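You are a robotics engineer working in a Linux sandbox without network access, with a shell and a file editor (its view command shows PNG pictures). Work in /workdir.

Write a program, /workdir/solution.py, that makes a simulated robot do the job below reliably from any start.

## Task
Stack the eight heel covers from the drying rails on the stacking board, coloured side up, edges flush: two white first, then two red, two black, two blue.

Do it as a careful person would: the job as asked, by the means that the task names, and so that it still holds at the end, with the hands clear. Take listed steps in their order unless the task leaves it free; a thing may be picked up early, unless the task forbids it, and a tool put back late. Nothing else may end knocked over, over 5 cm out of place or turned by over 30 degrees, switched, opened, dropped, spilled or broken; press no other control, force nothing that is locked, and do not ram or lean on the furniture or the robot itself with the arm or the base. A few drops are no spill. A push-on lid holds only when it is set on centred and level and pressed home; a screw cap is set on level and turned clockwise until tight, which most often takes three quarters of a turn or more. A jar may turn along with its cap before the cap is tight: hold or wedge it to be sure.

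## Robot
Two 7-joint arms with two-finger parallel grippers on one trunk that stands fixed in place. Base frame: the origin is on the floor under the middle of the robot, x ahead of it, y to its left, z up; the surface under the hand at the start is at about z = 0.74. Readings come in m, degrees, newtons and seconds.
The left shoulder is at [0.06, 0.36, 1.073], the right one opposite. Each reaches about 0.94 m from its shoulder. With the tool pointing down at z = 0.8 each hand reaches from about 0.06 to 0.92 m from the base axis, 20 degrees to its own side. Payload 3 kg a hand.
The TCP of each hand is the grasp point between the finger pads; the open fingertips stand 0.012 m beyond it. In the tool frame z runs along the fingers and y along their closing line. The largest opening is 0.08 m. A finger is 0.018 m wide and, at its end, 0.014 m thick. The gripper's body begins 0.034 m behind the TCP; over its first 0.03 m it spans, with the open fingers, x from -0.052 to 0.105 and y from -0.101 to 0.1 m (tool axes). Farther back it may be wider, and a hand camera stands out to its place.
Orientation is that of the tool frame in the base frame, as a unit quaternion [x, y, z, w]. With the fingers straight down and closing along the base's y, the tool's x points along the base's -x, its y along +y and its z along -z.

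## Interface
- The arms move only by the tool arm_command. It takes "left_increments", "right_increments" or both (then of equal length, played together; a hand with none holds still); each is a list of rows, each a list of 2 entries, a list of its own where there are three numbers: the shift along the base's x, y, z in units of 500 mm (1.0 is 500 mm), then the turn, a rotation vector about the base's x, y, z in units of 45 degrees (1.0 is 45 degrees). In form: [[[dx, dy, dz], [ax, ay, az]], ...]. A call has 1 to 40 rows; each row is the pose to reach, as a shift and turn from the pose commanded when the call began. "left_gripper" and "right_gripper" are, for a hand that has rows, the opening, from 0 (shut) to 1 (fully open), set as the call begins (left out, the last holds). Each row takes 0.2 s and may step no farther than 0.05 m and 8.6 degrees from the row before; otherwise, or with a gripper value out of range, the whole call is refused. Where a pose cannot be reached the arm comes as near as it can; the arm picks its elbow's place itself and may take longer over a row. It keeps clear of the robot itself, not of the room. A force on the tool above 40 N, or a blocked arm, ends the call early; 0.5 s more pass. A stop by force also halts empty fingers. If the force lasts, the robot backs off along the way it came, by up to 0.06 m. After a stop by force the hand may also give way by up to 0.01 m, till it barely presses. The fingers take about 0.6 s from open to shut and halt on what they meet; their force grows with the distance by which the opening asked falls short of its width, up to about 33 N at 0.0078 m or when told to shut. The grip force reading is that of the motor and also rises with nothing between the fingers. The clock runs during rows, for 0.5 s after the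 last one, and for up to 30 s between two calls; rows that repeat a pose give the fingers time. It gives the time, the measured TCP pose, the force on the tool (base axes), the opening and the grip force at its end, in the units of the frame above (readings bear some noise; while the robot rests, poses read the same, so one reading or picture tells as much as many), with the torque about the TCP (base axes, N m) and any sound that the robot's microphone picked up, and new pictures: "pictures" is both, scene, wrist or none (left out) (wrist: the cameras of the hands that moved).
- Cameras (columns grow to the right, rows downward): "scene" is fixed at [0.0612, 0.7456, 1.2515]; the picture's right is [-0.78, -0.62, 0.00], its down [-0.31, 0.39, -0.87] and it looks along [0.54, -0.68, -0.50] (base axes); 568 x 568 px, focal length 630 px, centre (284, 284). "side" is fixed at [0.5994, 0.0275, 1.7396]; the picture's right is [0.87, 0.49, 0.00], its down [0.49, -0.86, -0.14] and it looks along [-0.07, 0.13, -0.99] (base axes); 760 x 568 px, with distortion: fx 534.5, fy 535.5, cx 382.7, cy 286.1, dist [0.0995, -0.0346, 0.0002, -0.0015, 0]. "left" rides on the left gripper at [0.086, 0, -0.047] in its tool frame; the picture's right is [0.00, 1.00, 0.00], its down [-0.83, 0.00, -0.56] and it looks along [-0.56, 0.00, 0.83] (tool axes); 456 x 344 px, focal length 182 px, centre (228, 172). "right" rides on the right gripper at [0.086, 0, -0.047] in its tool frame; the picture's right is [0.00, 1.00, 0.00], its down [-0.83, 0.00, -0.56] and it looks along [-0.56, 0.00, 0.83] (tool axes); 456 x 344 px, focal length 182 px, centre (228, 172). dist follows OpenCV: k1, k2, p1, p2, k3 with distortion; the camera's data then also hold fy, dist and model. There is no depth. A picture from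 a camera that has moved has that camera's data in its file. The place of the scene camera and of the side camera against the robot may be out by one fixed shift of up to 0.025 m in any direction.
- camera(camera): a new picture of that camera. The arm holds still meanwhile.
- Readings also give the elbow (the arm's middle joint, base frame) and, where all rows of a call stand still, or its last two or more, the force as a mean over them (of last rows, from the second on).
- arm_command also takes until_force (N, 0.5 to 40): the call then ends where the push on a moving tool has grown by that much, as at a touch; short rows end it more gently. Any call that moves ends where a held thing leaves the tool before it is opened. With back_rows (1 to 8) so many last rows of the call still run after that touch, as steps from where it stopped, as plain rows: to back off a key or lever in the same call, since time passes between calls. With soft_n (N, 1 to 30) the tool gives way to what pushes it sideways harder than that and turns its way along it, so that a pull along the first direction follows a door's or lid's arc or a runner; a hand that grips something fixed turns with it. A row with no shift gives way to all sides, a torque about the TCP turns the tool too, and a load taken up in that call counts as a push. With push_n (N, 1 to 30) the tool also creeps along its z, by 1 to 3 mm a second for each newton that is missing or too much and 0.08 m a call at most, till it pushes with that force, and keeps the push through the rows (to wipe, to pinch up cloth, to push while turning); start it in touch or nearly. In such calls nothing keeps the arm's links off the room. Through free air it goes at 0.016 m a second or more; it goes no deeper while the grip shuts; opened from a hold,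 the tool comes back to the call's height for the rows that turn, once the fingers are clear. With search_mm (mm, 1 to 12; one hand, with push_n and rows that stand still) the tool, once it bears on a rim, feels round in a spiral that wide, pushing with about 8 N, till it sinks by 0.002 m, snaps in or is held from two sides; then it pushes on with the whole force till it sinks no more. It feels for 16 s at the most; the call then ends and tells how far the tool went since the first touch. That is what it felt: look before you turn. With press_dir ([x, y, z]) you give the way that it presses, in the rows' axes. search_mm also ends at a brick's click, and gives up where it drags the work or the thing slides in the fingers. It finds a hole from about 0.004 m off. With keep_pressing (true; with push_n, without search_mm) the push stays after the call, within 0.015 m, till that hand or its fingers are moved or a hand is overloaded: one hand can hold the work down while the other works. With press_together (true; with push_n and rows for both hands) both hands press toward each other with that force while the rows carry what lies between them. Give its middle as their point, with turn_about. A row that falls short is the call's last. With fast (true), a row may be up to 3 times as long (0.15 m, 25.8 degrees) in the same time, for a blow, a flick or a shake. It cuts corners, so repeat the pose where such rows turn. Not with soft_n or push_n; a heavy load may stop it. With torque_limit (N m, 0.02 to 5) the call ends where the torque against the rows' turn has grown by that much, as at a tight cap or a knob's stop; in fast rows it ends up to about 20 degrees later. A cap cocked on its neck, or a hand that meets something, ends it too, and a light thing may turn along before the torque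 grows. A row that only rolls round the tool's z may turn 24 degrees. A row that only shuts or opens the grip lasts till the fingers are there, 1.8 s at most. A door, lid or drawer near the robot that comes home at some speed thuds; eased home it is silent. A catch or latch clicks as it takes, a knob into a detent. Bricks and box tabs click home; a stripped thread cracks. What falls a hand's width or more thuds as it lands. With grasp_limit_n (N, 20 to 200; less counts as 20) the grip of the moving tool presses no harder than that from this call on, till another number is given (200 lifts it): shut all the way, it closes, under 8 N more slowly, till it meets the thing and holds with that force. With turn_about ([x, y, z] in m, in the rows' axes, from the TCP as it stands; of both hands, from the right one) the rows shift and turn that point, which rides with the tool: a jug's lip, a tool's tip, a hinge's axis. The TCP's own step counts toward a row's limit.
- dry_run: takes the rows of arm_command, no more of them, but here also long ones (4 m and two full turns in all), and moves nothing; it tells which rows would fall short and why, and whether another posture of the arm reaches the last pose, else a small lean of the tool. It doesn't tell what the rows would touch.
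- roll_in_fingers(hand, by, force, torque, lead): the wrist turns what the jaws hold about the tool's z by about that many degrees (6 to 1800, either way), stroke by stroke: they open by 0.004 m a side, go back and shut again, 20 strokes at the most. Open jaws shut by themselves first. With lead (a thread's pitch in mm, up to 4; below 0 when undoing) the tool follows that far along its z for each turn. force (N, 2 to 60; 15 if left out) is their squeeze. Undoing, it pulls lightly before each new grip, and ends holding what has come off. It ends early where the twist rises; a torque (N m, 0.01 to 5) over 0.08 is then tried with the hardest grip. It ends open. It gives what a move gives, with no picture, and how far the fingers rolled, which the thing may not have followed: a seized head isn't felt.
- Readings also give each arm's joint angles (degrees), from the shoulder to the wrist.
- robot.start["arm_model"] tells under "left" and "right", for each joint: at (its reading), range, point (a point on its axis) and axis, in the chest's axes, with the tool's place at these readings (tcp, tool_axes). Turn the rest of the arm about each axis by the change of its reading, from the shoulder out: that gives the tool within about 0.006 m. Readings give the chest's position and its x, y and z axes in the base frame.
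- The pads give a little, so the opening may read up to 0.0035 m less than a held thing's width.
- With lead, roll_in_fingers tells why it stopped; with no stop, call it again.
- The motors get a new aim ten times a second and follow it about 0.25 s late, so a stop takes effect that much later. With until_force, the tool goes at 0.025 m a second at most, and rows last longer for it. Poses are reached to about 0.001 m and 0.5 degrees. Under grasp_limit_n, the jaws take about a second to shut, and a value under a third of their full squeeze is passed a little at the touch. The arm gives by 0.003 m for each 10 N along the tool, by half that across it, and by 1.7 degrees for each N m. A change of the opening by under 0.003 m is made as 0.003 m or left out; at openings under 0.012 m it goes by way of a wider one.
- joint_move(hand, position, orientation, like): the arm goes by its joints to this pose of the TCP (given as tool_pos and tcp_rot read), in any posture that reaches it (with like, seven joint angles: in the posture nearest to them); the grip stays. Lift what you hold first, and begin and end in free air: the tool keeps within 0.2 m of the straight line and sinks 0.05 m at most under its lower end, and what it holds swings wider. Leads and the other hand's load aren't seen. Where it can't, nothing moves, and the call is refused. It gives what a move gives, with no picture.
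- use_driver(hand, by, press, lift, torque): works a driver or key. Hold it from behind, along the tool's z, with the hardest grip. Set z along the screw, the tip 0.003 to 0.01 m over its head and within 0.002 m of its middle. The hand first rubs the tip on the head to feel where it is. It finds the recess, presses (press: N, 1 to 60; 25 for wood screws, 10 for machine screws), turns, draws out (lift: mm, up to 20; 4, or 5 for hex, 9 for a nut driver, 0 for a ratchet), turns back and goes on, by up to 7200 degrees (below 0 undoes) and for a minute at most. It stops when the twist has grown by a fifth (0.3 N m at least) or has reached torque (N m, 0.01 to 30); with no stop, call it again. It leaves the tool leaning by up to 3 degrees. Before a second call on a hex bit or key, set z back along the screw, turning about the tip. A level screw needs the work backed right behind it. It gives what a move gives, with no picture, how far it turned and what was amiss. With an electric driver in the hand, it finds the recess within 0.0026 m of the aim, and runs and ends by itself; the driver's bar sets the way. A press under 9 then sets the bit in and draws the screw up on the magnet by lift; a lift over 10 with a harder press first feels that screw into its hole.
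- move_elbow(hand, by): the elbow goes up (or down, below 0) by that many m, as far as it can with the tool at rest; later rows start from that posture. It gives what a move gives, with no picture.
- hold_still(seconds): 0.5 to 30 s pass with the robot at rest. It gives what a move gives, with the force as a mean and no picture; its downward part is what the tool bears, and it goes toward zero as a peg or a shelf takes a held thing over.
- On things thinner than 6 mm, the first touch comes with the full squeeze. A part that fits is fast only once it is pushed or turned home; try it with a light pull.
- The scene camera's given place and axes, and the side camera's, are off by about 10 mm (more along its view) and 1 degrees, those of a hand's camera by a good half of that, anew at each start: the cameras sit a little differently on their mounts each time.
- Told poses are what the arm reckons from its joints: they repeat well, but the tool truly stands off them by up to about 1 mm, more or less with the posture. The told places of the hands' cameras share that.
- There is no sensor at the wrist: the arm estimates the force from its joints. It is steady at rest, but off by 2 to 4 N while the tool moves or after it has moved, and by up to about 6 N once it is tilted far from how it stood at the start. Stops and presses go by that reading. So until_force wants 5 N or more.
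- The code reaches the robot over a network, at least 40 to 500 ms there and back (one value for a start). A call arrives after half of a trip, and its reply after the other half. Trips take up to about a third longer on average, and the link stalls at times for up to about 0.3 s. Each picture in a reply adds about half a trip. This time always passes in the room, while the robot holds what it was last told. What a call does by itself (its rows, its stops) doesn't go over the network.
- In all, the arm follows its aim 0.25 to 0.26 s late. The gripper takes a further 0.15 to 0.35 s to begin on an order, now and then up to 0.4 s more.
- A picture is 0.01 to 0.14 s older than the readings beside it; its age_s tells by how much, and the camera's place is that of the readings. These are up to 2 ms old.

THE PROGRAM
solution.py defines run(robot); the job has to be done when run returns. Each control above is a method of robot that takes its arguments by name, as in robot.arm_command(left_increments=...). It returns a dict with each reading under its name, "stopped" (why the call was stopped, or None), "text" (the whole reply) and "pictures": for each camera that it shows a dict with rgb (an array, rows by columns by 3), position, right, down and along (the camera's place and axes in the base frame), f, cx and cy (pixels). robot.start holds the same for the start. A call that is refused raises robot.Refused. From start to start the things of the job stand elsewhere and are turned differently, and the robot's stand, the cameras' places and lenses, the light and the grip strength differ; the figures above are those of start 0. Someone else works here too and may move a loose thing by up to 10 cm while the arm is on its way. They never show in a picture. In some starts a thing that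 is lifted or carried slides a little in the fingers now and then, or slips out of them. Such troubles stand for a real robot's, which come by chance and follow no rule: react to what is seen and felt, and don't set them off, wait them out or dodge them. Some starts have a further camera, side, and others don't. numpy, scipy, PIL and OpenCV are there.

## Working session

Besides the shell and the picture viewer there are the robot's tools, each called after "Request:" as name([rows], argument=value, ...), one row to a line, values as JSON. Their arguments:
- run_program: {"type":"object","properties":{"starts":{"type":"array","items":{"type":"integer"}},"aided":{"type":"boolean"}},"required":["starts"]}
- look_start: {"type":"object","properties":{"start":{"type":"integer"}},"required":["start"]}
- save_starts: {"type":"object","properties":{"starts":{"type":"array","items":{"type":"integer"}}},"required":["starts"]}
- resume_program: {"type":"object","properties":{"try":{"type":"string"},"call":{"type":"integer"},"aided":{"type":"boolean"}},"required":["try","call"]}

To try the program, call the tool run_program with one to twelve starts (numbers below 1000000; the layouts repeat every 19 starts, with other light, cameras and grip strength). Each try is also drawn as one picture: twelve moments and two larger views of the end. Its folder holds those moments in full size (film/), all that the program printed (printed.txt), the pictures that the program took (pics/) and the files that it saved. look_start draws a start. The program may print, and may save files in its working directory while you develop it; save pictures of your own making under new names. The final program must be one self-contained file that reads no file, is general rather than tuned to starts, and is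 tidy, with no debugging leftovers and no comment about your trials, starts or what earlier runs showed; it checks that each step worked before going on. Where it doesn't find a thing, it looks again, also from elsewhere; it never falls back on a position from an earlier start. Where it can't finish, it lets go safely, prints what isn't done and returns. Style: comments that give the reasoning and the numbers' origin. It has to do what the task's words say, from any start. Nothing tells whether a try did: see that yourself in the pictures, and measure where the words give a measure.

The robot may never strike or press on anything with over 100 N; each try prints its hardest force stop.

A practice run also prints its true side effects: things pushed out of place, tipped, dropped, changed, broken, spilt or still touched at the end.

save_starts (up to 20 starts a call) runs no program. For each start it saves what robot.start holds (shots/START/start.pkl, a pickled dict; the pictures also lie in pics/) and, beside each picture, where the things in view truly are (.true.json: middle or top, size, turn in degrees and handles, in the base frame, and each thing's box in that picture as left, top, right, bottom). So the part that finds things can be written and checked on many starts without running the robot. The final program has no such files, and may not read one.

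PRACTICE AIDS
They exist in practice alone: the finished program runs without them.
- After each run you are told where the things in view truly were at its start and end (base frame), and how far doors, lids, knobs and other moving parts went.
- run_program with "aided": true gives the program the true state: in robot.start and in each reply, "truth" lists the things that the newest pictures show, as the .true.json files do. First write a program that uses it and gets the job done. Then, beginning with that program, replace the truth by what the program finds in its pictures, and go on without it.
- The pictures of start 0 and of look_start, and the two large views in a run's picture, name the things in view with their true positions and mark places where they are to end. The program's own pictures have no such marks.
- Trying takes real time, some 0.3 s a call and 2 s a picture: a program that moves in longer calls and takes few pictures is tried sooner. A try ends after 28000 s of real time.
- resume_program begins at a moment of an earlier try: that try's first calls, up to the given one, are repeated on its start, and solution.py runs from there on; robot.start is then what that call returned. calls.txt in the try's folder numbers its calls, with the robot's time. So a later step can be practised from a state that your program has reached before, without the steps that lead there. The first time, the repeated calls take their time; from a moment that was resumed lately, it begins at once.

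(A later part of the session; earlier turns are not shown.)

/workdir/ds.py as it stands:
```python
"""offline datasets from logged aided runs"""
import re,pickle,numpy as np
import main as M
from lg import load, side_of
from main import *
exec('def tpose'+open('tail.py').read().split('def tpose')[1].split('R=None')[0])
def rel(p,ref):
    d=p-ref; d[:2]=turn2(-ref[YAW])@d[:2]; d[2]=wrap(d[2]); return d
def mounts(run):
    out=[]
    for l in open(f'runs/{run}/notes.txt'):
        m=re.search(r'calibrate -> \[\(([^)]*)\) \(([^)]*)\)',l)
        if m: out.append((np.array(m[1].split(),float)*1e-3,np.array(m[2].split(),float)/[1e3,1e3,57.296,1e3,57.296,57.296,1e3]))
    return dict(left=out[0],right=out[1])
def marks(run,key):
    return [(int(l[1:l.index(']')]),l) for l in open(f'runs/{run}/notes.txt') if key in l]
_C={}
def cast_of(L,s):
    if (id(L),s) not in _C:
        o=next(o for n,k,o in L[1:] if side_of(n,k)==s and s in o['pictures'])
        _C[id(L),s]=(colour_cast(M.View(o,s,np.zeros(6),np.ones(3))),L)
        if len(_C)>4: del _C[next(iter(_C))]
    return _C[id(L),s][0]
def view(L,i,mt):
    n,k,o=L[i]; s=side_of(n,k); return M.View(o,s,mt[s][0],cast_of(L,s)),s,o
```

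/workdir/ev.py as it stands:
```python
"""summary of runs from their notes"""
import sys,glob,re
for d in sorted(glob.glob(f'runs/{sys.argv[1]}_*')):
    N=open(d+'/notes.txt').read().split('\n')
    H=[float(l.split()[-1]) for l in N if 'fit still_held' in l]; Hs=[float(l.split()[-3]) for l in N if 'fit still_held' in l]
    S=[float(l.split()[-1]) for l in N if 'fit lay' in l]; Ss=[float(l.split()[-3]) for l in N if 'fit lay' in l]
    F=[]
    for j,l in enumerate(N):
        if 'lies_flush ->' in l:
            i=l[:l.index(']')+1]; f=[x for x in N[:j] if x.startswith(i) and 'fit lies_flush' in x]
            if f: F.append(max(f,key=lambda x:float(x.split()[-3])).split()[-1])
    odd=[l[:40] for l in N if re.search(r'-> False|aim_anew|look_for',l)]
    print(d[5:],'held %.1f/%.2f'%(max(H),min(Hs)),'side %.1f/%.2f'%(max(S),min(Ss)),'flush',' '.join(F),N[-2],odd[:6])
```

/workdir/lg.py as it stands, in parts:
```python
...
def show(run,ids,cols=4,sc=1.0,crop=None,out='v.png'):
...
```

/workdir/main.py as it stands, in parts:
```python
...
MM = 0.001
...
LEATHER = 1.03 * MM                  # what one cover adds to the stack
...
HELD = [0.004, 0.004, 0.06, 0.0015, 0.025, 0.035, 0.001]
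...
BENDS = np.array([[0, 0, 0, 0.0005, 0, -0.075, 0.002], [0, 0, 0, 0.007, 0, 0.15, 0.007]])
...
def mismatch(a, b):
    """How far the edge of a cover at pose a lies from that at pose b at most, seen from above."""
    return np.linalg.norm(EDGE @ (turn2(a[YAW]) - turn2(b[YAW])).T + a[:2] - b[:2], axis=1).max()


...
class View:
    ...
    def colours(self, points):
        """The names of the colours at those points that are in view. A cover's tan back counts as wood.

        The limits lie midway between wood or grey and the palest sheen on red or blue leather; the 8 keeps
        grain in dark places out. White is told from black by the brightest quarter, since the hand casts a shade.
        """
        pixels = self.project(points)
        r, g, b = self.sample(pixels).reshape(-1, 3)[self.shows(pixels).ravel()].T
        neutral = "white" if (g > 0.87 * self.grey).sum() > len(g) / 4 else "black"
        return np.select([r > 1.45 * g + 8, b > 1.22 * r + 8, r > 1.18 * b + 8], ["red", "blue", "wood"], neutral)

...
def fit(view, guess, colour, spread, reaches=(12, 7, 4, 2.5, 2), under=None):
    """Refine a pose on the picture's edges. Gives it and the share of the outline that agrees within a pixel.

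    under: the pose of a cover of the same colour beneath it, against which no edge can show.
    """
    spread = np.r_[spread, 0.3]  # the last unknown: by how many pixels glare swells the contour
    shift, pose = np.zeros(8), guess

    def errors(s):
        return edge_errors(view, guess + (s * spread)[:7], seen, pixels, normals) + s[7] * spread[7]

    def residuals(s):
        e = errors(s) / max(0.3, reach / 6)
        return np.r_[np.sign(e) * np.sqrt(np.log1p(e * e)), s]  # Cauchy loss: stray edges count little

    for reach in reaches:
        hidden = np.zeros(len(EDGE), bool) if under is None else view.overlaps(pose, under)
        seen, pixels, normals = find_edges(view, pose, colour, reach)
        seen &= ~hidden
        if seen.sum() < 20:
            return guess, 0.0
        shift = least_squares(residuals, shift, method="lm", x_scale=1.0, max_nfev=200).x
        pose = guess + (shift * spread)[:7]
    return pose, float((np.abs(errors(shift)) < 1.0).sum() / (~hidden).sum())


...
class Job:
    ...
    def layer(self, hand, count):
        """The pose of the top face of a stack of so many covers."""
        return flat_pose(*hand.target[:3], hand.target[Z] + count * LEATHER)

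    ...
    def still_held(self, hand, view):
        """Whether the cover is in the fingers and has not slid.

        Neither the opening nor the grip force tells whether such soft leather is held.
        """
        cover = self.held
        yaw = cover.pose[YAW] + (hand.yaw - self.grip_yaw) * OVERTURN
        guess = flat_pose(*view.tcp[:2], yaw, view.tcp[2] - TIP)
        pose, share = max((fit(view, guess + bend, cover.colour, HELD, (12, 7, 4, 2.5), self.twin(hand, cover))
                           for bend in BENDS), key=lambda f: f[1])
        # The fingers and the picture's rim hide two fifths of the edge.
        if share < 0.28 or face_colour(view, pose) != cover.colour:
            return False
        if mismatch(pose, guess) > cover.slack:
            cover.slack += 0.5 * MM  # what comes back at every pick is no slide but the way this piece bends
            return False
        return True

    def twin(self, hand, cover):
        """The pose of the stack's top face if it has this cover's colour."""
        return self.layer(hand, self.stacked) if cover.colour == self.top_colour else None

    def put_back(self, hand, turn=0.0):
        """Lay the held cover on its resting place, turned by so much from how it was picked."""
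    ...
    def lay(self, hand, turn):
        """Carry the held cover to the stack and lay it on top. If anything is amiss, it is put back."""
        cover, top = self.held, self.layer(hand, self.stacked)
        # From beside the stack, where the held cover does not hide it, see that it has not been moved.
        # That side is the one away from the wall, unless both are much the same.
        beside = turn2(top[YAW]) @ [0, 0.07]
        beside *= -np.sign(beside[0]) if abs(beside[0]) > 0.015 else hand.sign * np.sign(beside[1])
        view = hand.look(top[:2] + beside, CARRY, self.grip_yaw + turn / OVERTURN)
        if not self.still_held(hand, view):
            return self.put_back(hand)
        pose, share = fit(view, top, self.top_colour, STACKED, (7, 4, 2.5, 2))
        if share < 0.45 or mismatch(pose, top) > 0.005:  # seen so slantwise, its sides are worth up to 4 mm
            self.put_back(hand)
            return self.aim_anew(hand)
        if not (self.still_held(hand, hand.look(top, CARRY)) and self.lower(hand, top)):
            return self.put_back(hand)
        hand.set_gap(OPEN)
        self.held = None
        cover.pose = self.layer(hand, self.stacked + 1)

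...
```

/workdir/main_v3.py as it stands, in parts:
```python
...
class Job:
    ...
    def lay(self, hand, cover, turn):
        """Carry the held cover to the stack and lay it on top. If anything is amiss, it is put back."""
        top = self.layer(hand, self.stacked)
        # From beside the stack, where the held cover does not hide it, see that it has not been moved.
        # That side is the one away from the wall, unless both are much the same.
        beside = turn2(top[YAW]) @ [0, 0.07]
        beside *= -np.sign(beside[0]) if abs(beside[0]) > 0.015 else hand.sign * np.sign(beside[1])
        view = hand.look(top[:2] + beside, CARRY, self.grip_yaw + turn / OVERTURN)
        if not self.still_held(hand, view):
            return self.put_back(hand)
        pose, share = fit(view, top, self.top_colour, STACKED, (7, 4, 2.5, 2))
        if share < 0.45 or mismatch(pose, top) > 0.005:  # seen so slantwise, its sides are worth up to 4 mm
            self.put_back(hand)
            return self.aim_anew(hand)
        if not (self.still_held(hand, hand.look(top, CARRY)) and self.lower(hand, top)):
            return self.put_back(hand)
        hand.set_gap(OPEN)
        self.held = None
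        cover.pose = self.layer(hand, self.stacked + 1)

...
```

```bash
cd /workdir && cp main.py main_v4.py && python - <<'EOF'
s=open('main.py').read()
def rep(a,b):
    global s
    assert s.count(a)==1,a
    s=s.replace(a,b)
rep('''        pose, share = max((fit(view, guess + bend, cover.colour, HELD, (12, 7, 4, 2.5), self.twin(hand, cover))
                           for bend in BENDS), key=lambda f: f[1])
''','''        top = self.layer(hand, self.stacked)
        pose, share = max((fit(view, guess + bend, cover.colour, HELD, (12, 7, 4, 2.5), top) for bend in BENDS),
                          key=lambda f: f[1])
''')
rep('''    def twin(self, hand, cover):
        """The pose of the stack's top face if it has this cover's colour."""
        return self.layer(hand, self.stacked) if cover.colour == self.top_colour else None

''','')
rep('''    under: the pose of a cover of the same colour beneath it, against which no edge can show.
''','''    under: the pose of a cover beneath it. Against that the edge shows badly or not at all, so it is left out there.
''')
rep('''        if share < 0.45 or mismatch(pose, top) > 0.005:  # seen so slantwise, its sides are worth up to 4 mm
''','''        # Seen so slantwise, the stack's side shows about as wide as it is high and may pass for a part of its top.
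        if share < 0.45 or mismatch(pose, top) > 2.5 * MM + self.stacked * LEATHER:
''')
rep('[r > 1.45 * g + 8, b > 1.22 * r + 8, r > 1.18 * b + 8]','[r > 1.5 * g + 8, b > 1.25 * r + 8, r > 1.18 * b + 8]')
open('main.py','w').write(s)
EOF
cat t22.py; cat main.py tail.py > solution.py && python -c "import solution"; awk 'length>120' main.py
```

```text
"""colour margins after the balance, ring test"""
from ds import *
import glob,os
C={c:[] for c in ('white','red','black','blue','wood','shade')}; ring=[]; WB={'white':[],'black':[]}
runs=[os.path.basename(d) for p in ('013','014','016','017','018','020','021') for d in sorted(glob.glob(f'runs/{p}_*'))]
for run in runs:
    L=load(run); mt=mounts(run); ends=[i for i,_ in marks(run,'lies_flush -> True')]
    for i,l in marks(run,'still_held -> True')+marks(run,'locate -> True'):
        v,s,o=view(L,i,mt); col=ORDER[min(7,sum(e<i for e in ends))]; z=TIP if 'held' in l else EYE
        yaw=(Rot.from_quat(o[s+'_tcp_rot'])*pointing_down(0).inv()).as_rotvec()[2]
        P=place_points(flat_pose(*v.tcp[:2],yaw,v.tcp[2]-z),np.array([[x,y] for x in np.linspace(-22,22,9) for y in(-7,0,7)])*MM)
        px=v.project(P); c=v.sample(px).reshape(-1,3)[v.shows(px).ravel()]
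        if run[:3] not in('013','018','020'): C[col].append(c)
    if run[:3]=='013' or run.endswith('201') or run.endswith('405'): continue
    T=dict(marks(run,'TRUE'))
    for i,l in marks(run,'fit lies_flush'):
        v,s,o=view(L,i,mt); t=mt[s][1]; n=sum(e<i for e in ends)+1
        out=[]
        for m in (3,3.5,4):
            rings=[place_points(flat_pose(*t[:3],t[Z]+k*LEATHER),EDGE+NORMAL*m*MM) for k in (n,0)]
            seen=np.all([v.shows(v.project(r)).ravel() for r in rings],axis=0)
            out.append(int(np.all([v.colours(r[seen])!='wood' for r in rings],axis=0).sum()))
        ring.append((run,i,n,out,next((T[j] for j in (i,i+1,i+2) if j in T),'')))
        if run[:3] not in('018','020'):
            px=v.project(place_points(t,EDGE+NORMAL*14*MM)); C['wood'].append(v.sample(px).reshape(-1,3)[v.shows(px).ravel()])
q=[.1,1,50,99,99.9]
for col in ('white','black','red','blue','wood'):
    r,g,b=np.vstack(C[col]).T
    print(col,'(r-8)/g',np.percentile((r-8)/g,q).round(2),'(b-8)/r',np.percentile((b-8)/r,q).round(2),'(r-8)/b',np.percentile((r-8)/b,q).round(2))
A=np.array([x[3] for x in ring if x[0][:3] not in('018','020')]); print(len(A),'ordinary: count>2',(A>2).sum(0),'max',A.max(0))
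for x in ring:
    if x[0][:3] in('018','020') and x[4].startswith('[%d]'%x[1]) and not(x[0]=='020_start307' and x[1]>260): print(x[0][4:],x[1:4],x[4].split('TRUE')[1].strip()[-62:])
```

Request:
run_program(starts=[402,401,405,408,409,410,411,412])

```text
start 402: the program ran to its end; ended at 364 s after 128 calls; force stops 0; side effects: none; picture: runs/022_start402/film.png
truly, at the start (base frame, m): heel cover middle [0.595, 0.294, 0.77], its own corners [[0.564, 0.317, 0.771], [0.538, 0.271, 0.77], [0.652, 0.271, 0.77], [0.626, 0.317, 0.771]], 100% lying open; heel cover middle [0.595, -0.158, 0.77], its own corners [[0.564, -0.135, 0.771], [0.538, -0.181, 0.77], [0.652, -0.181, 0.77], [0.626, -0.135, 0.771]], 100% lying open; heel cover middle [0.595, 0.372, 0.77], its own corners [[0.564, 0.395, 0.771], [0.538, 0.349, 0.77], [0.652, 0.349, 0.77], [0.626, 0.395, 0.771]], 100% lying open; heel cover middle [0.595, -0.314, 0.77], its own corners [[0.564, -0.291, 0.771], [0.538, -0.337, 0.77], [0.652, -0.337, 0.77], [0.626, -0.291, 0.771]], 100% lying open; heel cover middle [0.595, 0.138, 0.77], its own corners [[0.564, 0.161, 0.771], [0.538, 0.115, 0.77], [0.652, 0.115, 0.77], [0.626, 0.161, 0.771]], 100% lying open; heel cover middle [0.595, -0.236, 0.77], its own corners [[0.564, -0.213, 0.771], [0.538, -0.259, 0.77], [0.652, -0.259, 0.77], [0.626, -0.213, 0.771]], 100% lying open; heel cover middle [0.595, 0.216, 0.77], its own corners [[0.564, 0.239, 0.771], [0.538, 0.193, 0.77], [0.652, 0.193, 0.77], [0.626, 0.239, 0.771]], 100% lying open; heel cover middle [0.595, -0.392, 0.77], its own corners [[0.564, -0.369, 0.771], [0.538, -0.415, 0.77], [0.652, -0.415, 0.77], [0.626, -0.369, 0.771]], 100% lying open; stacking board middle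 [0.652, 0.006, 0.747], turned -60.0 degrees
truly, at the end (base frame, m): heel cover middle [0.653, 0.003, 0.757], its own corners [[0.615, 0.007, 0.756], [0.615, -0.045, 0.756], [0.714, 0.012, 0.756], [0.669, 0.038, 0.756]], 100% lying open; heel cover middle [0.654, 0.004, 0.756], its own corners [[0.616, 0.008, 0.756], [0.616, -0.044, 0.756], [0.715, 0.013, 0.756], [0.67, 0.039, 0.756]], 100% lying open; heel cover middle [0.654, 0.004, 0.758], its own corners [[0.616, 0.009, 0.757], [0.616, -0.044, 0.757], [0.715, 0.013, 0.757], [0.67, 0.039, 0.757]], 100% lying open; heel cover middle [0.653, 0.003, 0.759], its own corners [[0.615, 0.007, 0.758], [0.615, -0.046, 0.758], [0.714, 0.012, 0.758], [0.669, 0.038, 0.758]], 100% lying open; heel cover middle [0.654, 0.004, 0.761], its own corners [[0.616, 0.008, 0.761], [0.616, -0.045, 0.76], [0.715, 0.013, 0.761], [0.67, 0.039, 0.761]], 100% lying open; heel cover middle [0.653, 0.003, 0.76], its own corners [[0.615, 0.007, 0.759], [0.615, -0.046, 0.759], [0.714, 0.012, 0.76], [0.668, 0.038, 0.759]], 100% lying open; heel cover middle [0.654, 0.004, 0.762], its own corners [[0.616, 0.008, 0.762], [0.616, -0.044, 0.762], [0.715, 0.013, 0.762], [0.669, 0.039, 0.762]], 100% lying open; heel cover middle [0.653, 0.003, 0.763], its own corners [[0.615, 0.007, 0.763], [0.616, -0.046, 0.763], [0.714, 0.012, 0.763], [0.669, 0.038, 0.763]], 100% lying open; stacking board middle [0.652, 0.006, 0.747], turned -60.0 degrees; silver trim plate middle [0.415, 0.74, 0.744], turned -112.0 degrees; white block heel middle [0.35, 0.81, 0.762], turned -98.0 degrees; white block heel middle [0.265, 0.81, 0.762], turned -65.0 degrees
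All eight covers are stacked.

start 401: the program ran to its end; ended at 330 s after 127 calls; force stops 0; side effects: none; picture: runs/022_start401/film.png
truly, at the start (base frame, m): heel cover middle [0.645, 0.295, 0.77], its own corners [[0.614, 0.317, 0.771], [0.588, 0.272, 0.77], [0.702, 0.272, 0.77], [0.676, 0.317, 0.771]], 100% lying open; heel cover middle [0.645, -0.157, 0.77], its own corners [[0.614, -0.135, 0.771], [0.588, -0.18, 0.77], [0.702, -0.18, 0.77], [0.676, -0.135, 0.771]], 100% lying open; heel cover middle [0.645, 0.373, 0.77], its own corners [[0.614, 0.395, 0.771], [0.588, 0.35, 0.77], [0.702, 0.35, 0.77], [0.676, 0.395, 0.771]], 100% lying open; heel cover middle [0.645, -0.313, 0.77], its own corners [[0.614, -0.291, 0.771], [0.588, -0.336, 0.77], [0.702, -0.336, 0.77], [0.676, -0.291, 0.771]], 100% lying open; heel cover middle [0.645, 0.139, 0.77], its own corners [[0.614, 0.161, 0.771], [0.588, 0.116, 0.77], [0.702, 0.116, 0.77], [0.676, 0.161, 0.771]], 100% lying open; heel cover middle [0.645, -0.235, 0.77], its own corners [[0.614, -0.213, 0.771], [0.588, -0.258, 0.77], [0.702, -0.258, 0.77], [0.676, -0.213, 0.771]], 100% lying open; heel cover middle [0.645, 0.217, 0.77], its own corners [[0.614, 0.239, 0.771], [0.588, 0.194, 0.77], [0.702, 0.194, 0.77], [0.676, 0.239, 0.771]], 100% lying open; heel cover middle [0.645, -0.391, 0.77], its own corners [[0.614, -0.369, 0.771], [0.588, -0.414, 0.77], [0.702, -0.414, 0.77], [0.676, -0.369, 0.771]], 100% lying open; stacking board middle [0.588, -0.005, 0.747], turned -102.0 degrees
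truly, at the end (base frame, m): heel cover middle [0.588, -0.009, 0.757], its own corners [[0.562, 0.019, 0.756], [0.527, -0.02, 0.756], [0.639, -0.044, 0.756], [0.623, 0.006, 0.756]], 100% lying open; heel cover middle [0.588, -0.009, 0.756], its own corners [[0.563, 0.02, 0.756], [0.527, -0.019, 0.756], [0.639, -0.043, 0.756], [0.623, 0.007, 0.756]], 100% lying open; heel cover middle [0.589, -0.009, 0.758], its own corners [[0.563, 0.02, 0.757], [0.528, -0.019, 0.757], [0.639, -0.044, 0.757], [0.624, 0.006, 0.757]], 100% lying open; heel cover middle [0.588, -0.009, 0.759], its own corners [[0.563, 0.02, 0.758], [0.527, -0.019, 0.758], [0.639, -0.044, 0.758], [0.623, 0.006, 0.758]], 100% lying open; heel cover middle [0.588, -0.01, 0.761], its own corners [[0.563, 0.019, 0.761], [0.527, -0.02, 0.761], [0.639, -0.044, 0.761], [0.623, 0.006, 0.761]], 100% lying open; heel cover middle [0.589, -0.009, 0.76], its own corners [[0.563, 0.02, 0.759], [0.528, -0.018, 0.76], [0.639, -0.044, 0.76], [0.624, 0.007, 0.759]], 100% lying open; heel cover middle [0.588, -0.009, 0.762], its own corners [[0.563, 0.02, 0.762], [0.527, -0.019, 0.762], [0.639, -0.043, 0.762], [0.623, 0.007, 0.762]], 100% lying open; heel cover middle [0.588, -0.008, 0.763], its own corners [[0.563, 0.02, 0.763], [0.527, -0.019, 0.763], [0.639, -0.043, 0.763], [0.623, 0.007, 0.763]], 100% lying open; stacking board middle [0.588, -0.005, 0.747], turned -102.0 degrees
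All eight covers are stacked.

start 405: the program ran to its end; ended at 606 s after 205 calls; force stops 0; side effects: none; picture: runs/022_start405/film.png
truly, at the start (base frame, m): heel cover middle [0.645, 0.394, 0.77], its own corners [[0.614, 0.417, 0.771], [0.588, 0.371, 0.77], [0.702, 0.371, 0.77], [0.676, 0.417, 0.771]], 100% lying open; heel cover middle [0.645, -0.058, 0.77], its own corners [[0.614, -0.035, 0.771], [0.588, -0.081, 0.77], [0.702, -0.081, 0.77], [0.676, -0.035, 0.771]], 100% lying open; heel cover middle [0.645, 0.472, 0.77], its own corners [[0.614, 0.495, 0.771], [0.588, 0.449, 0.77], [0.702, 0.449, 0.77], [0.676, 0.495, 0.771]], 100% lying open; heel cover middle [0.645, -0.214, 0.77], its own corners [[0.614, -0.191, 0.771], [0.588, -0.237, 0.77], [0.702, -0.237, 0.77], [0.676, -0.191, 0.771]], 100% lying open; heel cover middle [0.645, 0.238, 0.77], its own corners [[0.614, 0.261, 0.771], [0.588, 0.215, 0.77], [0.702, 0.215, 0.77], [0.676, 0.261, 0.771]], 100% lying open; heel cover middle [0.645, -0.136, 0.77], its own corners [[0.614, -0.113, 0.771], [0.588, -0.159, 0.77], [0.702, -0.159, 0.77], [0.676, -0.113, 0.771]], 100% lying open; heel cover middle [0.645, 0.316, 0.77], its own corners [[0.614, 0.339, 0.771], [0.588, 0.293, 0.77], [0.702, 0.293, 0.77], [0.676, 0.339, 0.771]], 100% lying open; heel cover middle [0.645, -0.292, 0.77], its own corners [[0.614, -0.269, 0.771], [0.588, -0.315, 0.77], [0.702, -0.315, 0.77], [0.676, -0.269, 0.771]], 100% lying open; stacking board middle [0.675, 0.062, 0.747], turned 78.0 degrees
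truly, at the end (base frame, m): heel cover middle [0.676, 0.065, 0.757], its own corners [[0.702, 0.037, 0.757], [0.737, 0.076, 0.756], [0.625, 0.099, 0.756], [0.641, 0.049, 0.757]], 100% lying open; heel cover middle [0.675, 0.066, 0.756], its own corners [[0.701, 0.038, 0.756], [0.736, 0.077, 0.756], [0.623, 0.1, 0.756], [0.64, 0.05, 0.756]], 100% lying open; heel cover middle [0.676, 0.065, 0.758], its own corners [[0.702, 0.037, 0.758], [0.737, 0.076, 0.757], [0.625, 0.099, 0.758], [0.641, 0.049, 0.758]], 100% lying open; heel cover middle [0.675, 0.066, 0.759], its own corners [[0.701, 0.037, 0.759], [0.736, 0.077, 0.758], [0.624, 0.1, 0.758], [0.64, 0.05, 0.759]], 100% lying open; heel cover middle [0.676, 0.065, 0.761], its own corners [[0.702, 0.037, 0.761], [0.736, 0.077, 0.76], [0.624, 0.099, 0.761], [0.641, 0.049, 0.761]], 100% lying open; heel cover middle [0.675, 0.067, 0.76], its own corners [[0.701, 0.038, 0.76], [0.736, 0.078, 0.759], [0.623, 0.1, 0.76], [0.64, 0.051, 0.76]], 100% lying open; heel cover middle [0.676, 0.065, 0.762], its own corners [[0.701, 0.037, 0.762], [0.737, 0.076, 0.762], [0.625, 0.099, 0.762], [0.641, 0.049, 0.762]], 100% lying open; heel cover middle [0.675, 0.066, 0.763], its own corners [[0.701, 0.038, 0.763], [0.735, 0.077, 0.763], [0.623, 0.1, 0.763], [0.64, 0.05, 0.763]], 100% lying open; stacking board middle [0.674, 0.062, 0.747], turned 78.0 degrees
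All eight covers are stacked.

start 408: the program ran to its end; ended at 573 s after 194 calls; force stops 0; side effects: none; picture: runs/022_start408/film.png
truly, at the start (base frame, m): heel cover middle [0.495, 0.294, 0.77], its own corners [[0.464, 0.317, 0.771], [0.438, 0.271, 0.77], [0.552, 0.271, 0.77], [0.526, 0.317, 0.771]], 100% lying open; heel cover middle [0.495, -0.158, 0.77], its own corners [[0.464, -0.135, 0.771], [0.438, -0.181, 0.77], [0.552, -0.181, 0.77], [0.526, -0.135, 0.771]], 100% lying open; heel cover middle [0.495, 0.372, 0.77], its own corners [[0.464, 0.395, 0.771], [0.438, 0.349, 0.77], [0.552, 0.349, 0.77], [0.526, 0.395, 0.771]], 100% lying open; heel cover middle [0.495, -0.314, 0.77], its own corners [[0.464, -0.291, 0.771], [0.438, -0.337, 0.77], [0.552, -0.337, 0.77], [0.526, -0.291, 0.771]], 100% lying open; heel cover middle [0.495, 0.138, 0.77], its own corners [[0.464, 0.161, 0.771], [0.438, 0.115, 0.77], [0.552, 0.115, 0.77], [0.526, 0.161, 0.771]], 100% lying open; heel cover middle [0.495, -0.236, 0.77], its own corners [[0.464, -0.213, 0.771], [0.438, -0.259, 0.77], [0.552, -0.259, 0.77], [0.526, -0.213, 0.771]], 100% lying open; heel cover middle [0.495, 0.216, 0.77], its own corners [[0.464, 0.239, 0.771], [0.438, 0.193, 0.77], [0.552, 0.193, 0.77], [0.526, 0.239, 0.771]], 100% lying open; heel cover middle [0.495, -0.392, 0.77], its own corners [[0.464, -0.369, 0.771], [0.438, -0.415, 0.77], [0.552, -0.415, 0.77], [0.526, -0.369, 0.771]], 100% lying open; stacking board middle [0.541, -0.029, 0.747], turned 96.0 degrees
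truly, at the end (base frame, m): heel cover middle [0.541, -0.026, 0.757], its own corners [[0.574, -0.046, 0.756], [0.596, 0.002, 0.757], [0.482, -0.008, 0.757], [0.512, -0.051, 0.757]], 100% lying open; heel cover middle [0.541, -0.025, 0.756], its own corners [[0.574, -0.044, 0.756], [0.595, 0.004, 0.756], [0.481, -0.009, 0.756], [0.513, -0.051, 0.756]], 100% lying open; heel cover middle [0.541, -0.026, 0.758], its own corners [[0.574, -0.045, 0.758], [0.595, 0.002, 0.757], [0.482, -0.009, 0.758], [0.512, -0.052, 0.758]], 100% lying open; heel cover middle [0.541, -0.025, 0.759], its own corners [[0.575, -0.044, 0.759], [0.596, 0.004, 0.758], [0.482, -0.009, 0.759], [0.513, -0.051, 0.759]], 100% lying open; heel cover middle [0.541, -0.026, 0.761], its own corners [[0.575, -0.045, 0.761], [0.596, 0.003, 0.76], [0.482, -0.009, 0.761], [0.513, -0.051, 0.761]], 100% lying open; heel cover middle [0.541, -0.026, 0.76], its own corners [[0.574, -0.045, 0.76], [0.595, 0.003, 0.76], [0.482, -0.009, 0.76], [0.513, -0.052, 0.76]], 100% lying open; heel cover middle [0.541, -0.026, 0.762], its own corners [[0.574, -0.046, 0.762], [0.596, 0.002, 0.762], [0.482, -0.009, 0.762], [0.513, -0.052, 0.762]], 100% lying open; heel cover middle [0.541, -0.026, 0.763], its own corners [[0.574, -0.045, 0.763], [0.595, 0.003, 0.763], [0.481, -0.01, 0.763], [0.512, -0.052, 0.763]], 100% lying open; stacking board middle [0.541, -0.029, 0.747], turned 96.0 degrees
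All eight covers are stacked.

start 409: the program ran to its end; ended at 599 s after 191 calls; force stops 0; side effects: none; picture: runs/022_start409/film.png
truly, at the start (base frame, m): heel cover middle [0.645, 0.345, 0.77], its own corners [[0.614, 0.367, 0.771], [0.588, 0.322, 0.77], [0.702, 0.322, 0.77], [0.676, 0.367, 0.771]], 100% lying open; heel cover middle [0.645, -0.107, 0.77], its own corners [[0.614, -0.085, 0.771], [0.588, -0.13, 0.77], [0.702, -0.13, 0.77], [0.676, -0.085, 0.771]], 100% lying open; heel cover middle [0.645, 0.423, 0.77], its own corners [[0.614, 0.445, 0.771], [0.588, 0.4, 0.77], [0.702, 0.4, 0.77], [0.676, 0.445, 0.771]], 100% lying open; heel cover middle [0.645, -0.263, 0.77], its own corners [[0.614, -0.241, 0.771], [0.588, -0.286, 0.77], [0.702, -0.286, 0.77], [0.676, -0.241, 0.771]], 100% lying open; heel cover middle [0.645, 0.189, 0.77], its own corners [[0.614, 0.211, 0.771], [0.588, 0.166, 0.77], [0.702, 0.166, 0.77], [0.676, 0.211, 0.771]], 100% lying open; heel cover middle [0.645, -0.185, 0.77], its own corners [[0.614, -0.163, 0.771], [0.588, -0.208, 0.77], [0.702, -0.208, 0.77], [0.676, -0.163, 0.771]], 100% lying open; heel cover middle [0.645, 0.267, 0.77], its own corners [[0.614, 0.289, 0.771], [0.588, 0.244, 0.77], [0.702, 0.244, 0.77], [0.676, 0.289, 0.771]], 100% lying open; heel cover middle [0.645, -0.341, 0.77], its own corners [[0.614, -0.319, 0.771], [0.588, -0.364, 0.77], [0.702, -0.364, 0.77], [0.676, -0.319, 0.771]], 100% lying open; stacking board middle [0.579, 0.055, 0.747], turned 41.0 degrees
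truly, at the end (base frame, m): heel cover middle [0.581, 0.056, 0.757], its own corners [[0.584, 0.018, 0.756], [0.636, 0.028, 0.756], [0.561, 0.114, 0.756], [0.544, 0.065, 0.757]], 100% lying open; heel cover middle [0.581, 0.055, 0.756], its own corners [[0.585, 0.017, 0.756], [0.636, 0.028, 0.756], [0.56, 0.113, 0.755], [0.544, 0.063, 0.756]], 100% lying open; heel cover middle [0.581, 0.056, 0.758], its own corners [[0.585, 0.018, 0.757], [0.636, 0.028, 0.757], [0.561, 0.115, 0.757], [0.544, 0.065, 0.758]], 100% lying open; heel cover middle [0.581, 0.056, 0.759], its own corners [[0.585, 0.018, 0.759], [0.636, 0.028, 0.758], [0.561, 0.114, 0.758], [0.544, 0.065, 0.759]], 100% lying open; heel cover middle [0.581, 0.056, 0.761], its own corners [[0.584, 0.018, 0.761], [0.636, 0.028, 0.761], [0.561, 0.115, 0.761], [0.543, 0.065, 0.761]], 100% lying open; heel cover middle [0.581, 0.056, 0.76], its own corners [[0.585, 0.018, 0.76], [0.636, 0.028, 0.76], [0.561, 0.114, 0.76], [0.544, 0.064, 0.76]], 100% lying open; heel cover middle [0.581, 0.057, 0.762], its own corners [[0.584, 0.019, 0.762], [0.636, 0.028, 0.762], [0.561, 0.115, 0.762], [0.544, 0.065, 0.762]], 100% lying open; heel cover middle [0.581, 0.055, 0.763], its own corners [[0.584, 0.017, 0.763], [0.636, 0.027, 0.763], [0.56, 0.113, 0.763], [0.543, 0.063, 0.763]], 100% lying open; stacking board middle [0.579, 0.055, 0.747], turned 41.0 degrees; silver trim plate middle [0.465, 0.79, 0.744], turned -112.0 degrees
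All eight covers are stacked.

start 410: the program ran to its end; ended at 374 s after 151 calls; force stops 0; side effects: none; picture: runs/022_start410/film.png
truly, at the start (base frame, m): heel cover middle [0.495, 0.294, 0.77], its own corners [[0.464, 0.317, 0.771], [0.438, 0.271, 0.77], [0.552, 0.271, 0.77], [0.526, 0.317, 0.771]], 100% lying open; heel cover middle [0.495, -0.158, 0.77], its own corners [[0.464, -0.135, 0.771], [0.438, -0.181, 0.77], [0.552, -0.181, 0.77], [0.526, -0.135, 0.771]], 100% lying open; heel cover middle [0.495, 0.372, 0.77], its own corners [[0.464, 0.395, 0.771], [0.438, 0.349, 0.77], [0.552, 0.349, 0.77], [0.526, 0.395, 0.771]], 100% lying open; heel cover middle [0.495, -0.314, 0.77], its own corners [[0.464, -0.291, 0.771], [0.438, -0.337, 0.77], [0.552, -0.337, 0.77], [0.526, -0.291, 0.771]], 100% lying open; heel cover middle [0.495, 0.138, 0.77], its own corners [[0.464, 0.161, 0.771], [0.438, 0.115, 0.77], [0.552, 0.115, 0.77], [0.526, 0.161, 0.771]], 100% lying open; heel cover middle [0.495, -0.236, 0.77], its own corners [[0.464, -0.213, 0.771], [0.438, -0.259, 0.77], [0.552, -0.259, 0.77], [0.526, -0.213, 0.771]], 100% lying open; heel cover middle [0.495, 0.216, 0.77], its own corners [[0.464, 0.239, 0.771], [0.438, 0.193, 0.77], [0.552, 0.193, 0.77], [0.526, 0.239, 0.771]], 100% lying open; heel cover middle [0.495, -0.392, 0.77], its own corners [[0.464, -0.369, 0.771], [0.438, -0.415, 0.77], [0.552, -0.415, 0.77], [0.526, -0.369, 0.771]], 100% lying open; stacking board middle [0.454, -0.022, 0.747], turned -86.0 degrees
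truly, at the end (base frame, m): heel cover middle [0.455, -0.025, 0.757], its own corners [[0.422, -0.005, 0.756], [0.399, -0.052, 0.756], [0.513, -0.045, 0.756], [0.484, -0.001, 0.756]], 100% lying open; heel cover middle [0.454, -0.026, 0.756], its own corners [[0.422, -0.006, 0.756], [0.398, -0.053, 0.756], [0.513, -0.045, 0.756], [0.483, -0.002, 0.756]], 100% lying open; heel cover middle [0.454, -0.027, 0.758], its own corners [[0.421, -0.006, 0.757], [0.398, -0.053, 0.757], [0.513, -0.046, 0.757], [0.483, -0.002, 0.757]], 100% lying open; heel cover middle [0.455, -0.026, 0.759], its own corners [[0.422, -0.005, 0.758], [0.399, -0.052, 0.758], [0.513, -0.046, 0.758], [0.484, -0.002, 0.758]], 100% lying open; heel cover middle [0.454, -0.027, 0.761], its own corners [[0.422, -0.006, 0.761], [0.398, -0.053, 0.761], [0.513, -0.046, 0.761], [0.484, -0.002, 0.761]], 100% lying open; heel cover middle [0.454, -0.026, 0.76], its own corners [[0.422, -0.005, 0.759], [0.399, -0.052, 0.759], [0.513, -0.045, 0.759], [0.484, -0.001, 0.76]], 100% lying open; heel cover middle [0.454, -0.026, 0.762], its own corners [[0.421, -0.005, 0.762], [0.398, -0.053, 0.762], [0.512, -0.045, 0.762], [0.483, -0.001, 0.762]], 100% lying open; heel cover middle [0.454, -0.026, 0.763], its own corners [[0.422, -0.005, 0.763], [0.399, -0.052, 0.763], [0.513, -0.045, 0.763], [0.484, -0.001, 0.763]], 100% lying open; stacking board middle [0.454, -0.022, 0.747], turned -86.0 degrees; silver trim plate middle [0.315, 0.74, 0.744], turned -112.0 degrees
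All eight covers are stacked.

start 411: the program ran to its end; ended at 688 s after 227 calls; force stops 0; side effects: none; picture: runs/022_start411/film.png
truly, at the start (base frame, m): heel cover middle [0.695, 0.394, 0.77], its own corners [[0.664, 0.417, 0.771], [0.638, 0.371, 0.77], [0.752, 0.371, 0.77], [0.726, 0.417, 0.771]], 100% lying open; heel cover middle [0.695, -0.058, 0.77], its own corners [[0.664, -0.035, 0.771], [0.638, -0.081, 0.77], [0.752, -0.081, 0.77], [0.726, -0.035, 0.771]], 100% lying open; heel cover middle [0.695, 0.472, 0.77], its own corners [[0.664, 0.495, 0.771], [0.638, 0.449, 0.77], [0.752, 0.449, 0.77], [0.726, 0.495, 0.771]], 100% lying open; heel cover middle [0.695, -0.214, 0.77], its own corners [[0.664, -0.191, 0.771], [0.638, -0.237, 0.77], [0.752, -0.237, 0.77], [0.726, -0.191, 0.771]], 100% lying open; heel cover middle [0.695, 0.238, 0.77], its own corners [[0.664, 0.261, 0.771], [0.638, 0.215, 0.77], [0.752, 0.215, 0.77], [0.726, 0.261, 0.771]], 100% lying open; heel cover middle [0.695, -0.136, 0.77], its own corners [[0.664, -0.113, 0.771], [0.638, -0.159, 0.77], [0.752, -0.159, 0.77], [0.726, -0.113, 0.771]], 100% lying open; heel cover middle [0.695, 0.316, 0.77], its own corners [[0.664, 0.339, 0.771], [0.638, 0.293, 0.77], [0.752, 0.293, 0.77], [0.726, 0.339, 0.771]], 100% lying open; heel cover middle [0.695, -0.292, 0.77], its own corners [[0.664, -0.269, 0.771], [0.638, -0.315, 0.77], [0.752, -0.315, 0.77], [0.726, -0.269, 0.771]], 100% lying open; stacking board middle [0.597, 0.081, 0.747], turned 43.0 degrees
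truly, at the end (base frame, m): heel cover middle [0.598, 0.082, 0.757], its own corners [[0.603, 0.045, 0.757], [0.654, 0.056, 0.756], [0.576, 0.14, 0.756], [0.56, 0.09, 0.756]], 100% lying open; heel cover middle [0.598, 0.082, 0.756], its own corners [[0.603, 0.044, 0.756], [0.654, 0.056, 0.756], [0.576, 0.139, 0.756], [0.561, 0.089, 0.755]], 100% lying open; heel cover middle [0.599, 0.083, 0.758], its own corners [[0.603, 0.045, 0.758], [0.654, 0.057, 0.757], [0.577, 0.141, 0.757], [0.561, 0.091, 0.757]], 100% lying open; heel cover middle [0.599, 0.082, 0.759], its own corners [[0.604, 0.044, 0.758], [0.655, 0.056, 0.758], [0.577, 0.139, 0.759], [0.561, 0.089, 0.758]], 100% lying open; heel cover middle [0.597, 0.082, 0.761], its own corners [[0.602, 0.044, 0.761], [0.653, 0.056, 0.761], [0.575, 0.14, 0.761], [0.56, 0.089, 0.76]], 100% lying open; heel cover middle [0.598, 0.082, 0.76], its own corners [[0.603, 0.044, 0.76], [0.654, 0.056, 0.76], [0.576, 0.139, 0.76], [0.561, 0.089, 0.759]], 100% lying open; heel cover middle [0.597, 0.083, 0.762], its own corners [[0.602, 0.045, 0.762], [0.653, 0.056, 0.762], [0.575, 0.14, 0.762], [0.56, 0.09, 0.762]], 100% lying open; heel cover middle [0.598, 0.082, 0.763], its own corners [[0.603, 0.044, 0.763], [0.654, 0.055, 0.763], [0.577, 0.139, 0.763], [0.561, 0.089, 0.763]], 100% lying open; stacking board middle [0.597, 0.081, 0.747], turned 43.0 degrees
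All eight covers are stacked.

start 412: the program ran to its end; ended at 533 s after 191 calls; force stops 0; side effects: none; picture: runs/022_start412/film.png
truly, at the start (base frame, m): heel cover middle [0.545, 0.344, 0.77], its own corners [[0.514, 0.367, 0.771], [0.488, 0.321, 0.77], [0.602, 0.321, 0.77], [0.576, 0.367, 0.771]], 100% lying open; heel cover middle [0.545, -0.108, 0.77], its own corners [[0.514, -0.085, 0.771], [0.488, -0.131, 0.77], [0.602, -0.131, 0.77], [0.576, -0.085, 0.771]], 100% lying open; heel cover middle [0.545, 0.422, 0.77], its own corners [[0.514, 0.445, 0.771], [0.488, 0.399, 0.77], [0.602, 0.399, 0.77], [0.576, 0.445, 0.771]], 100% lying open; heel cover middle [0.545, -0.264, 0.77], its own corners [[0.514, -0.241, 0.771], [0.488, -0.287, 0.77], [0.602, -0.287, 0.77], [0.576, -0.241, 0.771]], 100% lying open; heel cover middle [0.545, 0.188, 0.77], its own corners [[0.514, 0.211, 0.771], [0.488, 0.165, 0.77], [0.602, 0.165, 0.77], [0.576, 0.211, 0.771]], 100% lying open; heel cover middle [0.545, -0.186, 0.77], its own corners [[0.514, -0.163, 0.771], [0.488, -0.209, 0.77], [0.602, -0.209, 0.77], [0.576, -0.163, 0.771]], 100% lying open; heel cover middle [0.545, 0.266, 0.77], its own corners [[0.514, 0.289, 0.771], [0.488, 0.243, 0.77], [0.602, 0.243, 0.77], [0.576, 0.289, 0.771]], 100% lying open; heel cover middle [0.545, -0.342, 0.77], its own corners [[0.514, -0.319, 0.771], [0.488, -0.365, 0.77], [0.602, -0.365, 0.77], [0.576, -0.319, 0.771]], 100% lying open; stacking board middle [0.513, 0.039, 0.747], turned 75.0 degrees
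truly, at the end (base frame, m): heel cover middle [0.514, 0.042, 0.757], its own corners [[0.538, 0.013, 0.756], [0.575, 0.05, 0.756], [0.464, 0.079, 0.756], [0.478, 0.028, 0.757]], 100% lying open; heel cover middle [0.515, 0.042, 0.756], its own corners [[0.54, 0.013, 0.756], [0.576, 0.051, 0.756], [0.465, 0.078, 0.756], [0.479, 0.027, 0.756]], 100% lying open; heel cover middle [0.514, 0.043, 0.758], its own corners [[0.538, 0.014, 0.757], [0.575, 0.051, 0.758], [0.464, 0.08, 0.757], [0.478, 0.029, 0.758]], 100% lying open; heel cover middle [0.515, 0.041, 0.759], its own corners [[0.539, 0.012, 0.758], [0.576, 0.049, 0.758], [0.465, 0.078, 0.759], [0.479, 0.027, 0.759]], 100% lying open; heel cover middle [0.514, 0.043, 0.761], its own corners [[0.538, 0.013, 0.761], [0.575, 0.051, 0.76], [0.464, 0.079, 0.76], [0.478, 0.029, 0.761]], 100% lying open; heel cover middle [0.515, 0.042, 0.76], its own corners [[0.539, 0.012, 0.76], [0.576, 0.05, 0.759], [0.465, 0.078, 0.759], [0.479, 0.027, 0.76]], 100% lying open; heel cover middle [0.514, 0.043, 0.762], its own corners [[0.539, 0.014, 0.762], [0.575, 0.051, 0.761], [0.464, 0.079, 0.762], [0.479, 0.029, 0.762]], 100% lying open; heel cover middle [0.514, 0.043, 0.763], its own corners [[0.539, 0.013, 0.763], [0.576, 0.051, 0.763], [0.465, 0.079, 0.763], [0.479, 0.028, 0.763]], 100% lying open; stacking board middle [0.513, 0.039, 0.747], turned 75.0 degrees
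All eight covers are stacked.
```

```bash
cd /workdir && python ev.py 022 | cut -c1-330; grep -nE -B4 -A2 -e "-> False|aim_anew|look_for" runs/022_*/notes.txt | cut -c1-170 | head -120
```

```text
022_start401 held 14.2/0.25 side 1.2/0.78 flush 0.3 0.7 1.0 0.8 0.4 1.4 0.4 0.4 [127] clock 330.10 []
022_start402 held 8.1/0.19 side 2.8/0.79 flush 2.9 1.4 1.9 0.9 0.7 0.9 1.8 0.9 [128] clock 363.90 []
022_start405 held 6.5/0.25 side 2.6/0.74 flush 1.7 1.6 0.7 1.0 1.8 1.9 0.4 1.2 [205] clock 605.70 ['[128] still_held -> False']
022_start408 held 11.4/0.22 side 2.9/0.75 flush 0.8 0.3 1.2 1.4 1.6 1.6 0.6 1.8 [194] clock 572.50 []
022_start409 held 8.2/0.23 side 2.0/0.72 flush 2.4 1.5 1.0 1.1 2.0 0.9 0.5 1.3 [191] clock 599.00 []
022_start410 held 11.5/0.21 side 2.3/0.79 flush 1.3 0.4 1.2 1.5 1.1 1.6 1.0 1.2 [151] clock 374.00 ['[61] still_held -> False', '[111] still_held -> False']
022_start411 held 10.7/0.19 side 2.7/0.75 flush 1.5 1.9 0.9 0.6 1.9 1.9 2.4 1.7 [227] clock 688.00 ['[85] still_held -> False', '[97] still_held -> False', '[210] still_held -> False']
022_start412 held 12.0/0.20 side 1.5/0.80 flush 0.9 0.7 0.8 0.7 1.7 0.9 0.9 0.8 [191] clock 533.00 []
runs/022_start405/notes.txt-139-[127]    fit still_held black (-0.3 -0.1 -0.4 -6.6 -1.2 -9.8 -2.5) 0.47 mm 0.8
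runs/022_start405/notes.txt-140-[127] still_held -> True
runs/022_start405/notes.txt-141-[128]    fit still_held black (2.0 0.7 1.7 1.2 0.0 -0.8 -0.4) 0.51 mm 3.9
runs/022_start405/notes.txt-142-[128]    fit still_held black (-0.9 -0.6 -0.6 -7.1 -1.1 -7.0 -3.3) 0.47 mm 1.7
runs/022_start405/notes.txt:143:[128] still_held -> False
runs/022_start405/notes.txt-144-[128] > put_back right
runs/022_start405/notes.txt-145-[134]    fit tried black (0.3 -1.9 0.0 0.4 -0.0 0.1 0.6) 0.90 mm 1.9
--
runs/022_start410/notes.txt-65-[60]    fit still_held red (-0.1 0.0 -1.3 -5.9 -0.8 -10.4 -4.8) 0.51 mm 1.7
runs/022_start410/notes.txt-66-[60] still_held -> True
runs/022_start410/notes.txt-67-[61]    fit still_held red (-0.8 1.2 -1.5 0.1 -1.7 -0.1 -0.3) 0.51 mm 3.3
runs/022_start410/notes.txt-68-[61]    fit still_held red (1.4 -3.4 -2.4 -4.5 0.5 -4.2 -2.3) 0.31 mm 6.3
runs/022_start410/notes.txt:69:[61] still_held -> False
runs/022_start410/notes.txt-70-[61] > put_back left
runs/022_start410/notes.txt-71-[67]    fit tried red (0.2 -0.7 -0.1 -0.1 0.3 -0.1 0.4) 1.00 mm 0.9
--
runs/022_start410/notes.txt-139-[110]    fit still_held black (0.4 -0.4 -1.3 -6.0 -0.4 -9.0 -4.6) 0.47 mm 2.0
runs/022_start410/notes.txt-140-[110] still_held -> True
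runs/022_start410/notes.txt-141-[111]    fit still_held black (-1.1 1.0 -1.4 0.5 -1.4 -0.3 -0.1) 0.51 mm 3.2
runs/022_start410/notes.txt-142-[111]    fit still_held black (-1.1 -3.4 -3.9 -2.9 1.3 -3.4 -1.3) 0.29 mm 8.5
runs/022_start410/notes.txt:143:[111] still_held -> False
runs/022_start410/notes.txt-144-[111] > put_back left
runs/022_start410/notes.txt-145-[117]    fit tried black (0.0 0.0 0.1 0.0 0.3 0.3 0.5) 0.99 mm 0.1
--
runs/022_start411/notes.txt-86-[84]    fit still_held red (-2.0 0.3 0.3 -2.1 0.5 0.8 1.4) 0.49 mm 2.1
runs/022_start411/notes.txt-87-[84] still_held -> True
runs/022_start411/notes.txt-88-[85]    fit still_held red (-0.3 -1.9 4.9 1.3 -2.3 1.8 0.7) 0.21 mm 8.0
runs/022_start411/notes.txt-89-[85]    fit still_held red (-3.1 -1.4 0.0 -3.3 -0.1 3.2 0.9) 0.53 mm 3.4
runs/022_start411/notes.txt:90:[85] still_held -> False
runs/022_start411/notes.txt-91-[85] > put_back left
runs/022_start411/notes.txt-92-[91]    fit tried red (0.1 -0.2 -0.4 0.0 -0.2 -0.4 0.2) 1.00 mm 0.7
--
runs/022_start411/notes.txt-103-[96]    fit still_held red (-2.6 -0.2 1.3 -2.7 0.6 1.7 1.4) 0.46 mm 3.0
runs/022_start411/notes.txt-104-[96] still_held -> True
runs/022_start411/notes.txt-105-[97]    fit still_held red (-3.3 -0.4 6.8 2.3 -0.8 -0.3 0.5) 0.19 mm 8.6
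runs/022_start411/notes.txt-106-[97]    fit still_held red (-3.6 -1.5 0.9 -3.0 0.2 4.0 1.2) 0.48 mm 4.3
runs/022_start411/notes.txt:107:[97] still_held -> False
runs/022_start411/notes.txt-108-[97] > put_back left
runs/022_start411/notes.txt-109-[103]    fit tried red (-0.1 -0.0 0.3 -0.0 -0.2 -0.4 0.3) 1.00 mm 0.5
--
runs/022_start411/notes.txt-250-[209]    fit still_held blue (-0.7 0.5 0.6 -6.0 -1.8 -11.1 -4.0) 0.49 mm 1.4
runs/022_start411/notes.txt-251-[209] still_held -> True
runs/022_start411/notes.txt-252-[210]    fit still_held blue (0.3 1.9 1.1 0.9 -0.5 -2.2 0.1) 0.45 mm 3.3
runs/022_start411/notes.txt-253-[210]    fit still_held blue (7.6 -0.4 -0.5 -3.0 -3.2 -9.4 -3.8) 0.41 mm 7.7
runs/022_start411/notes.txt:254:[210] still_held -> False
runs/022_start411/notes.txt-255-[210] > put_back right
runs/022_start411/notes.txt-256-[216]    fit tried blue (-0.2 0.5 0.9 1.0 0.1 0.0 0.2) 0.95 mm 1.7
```

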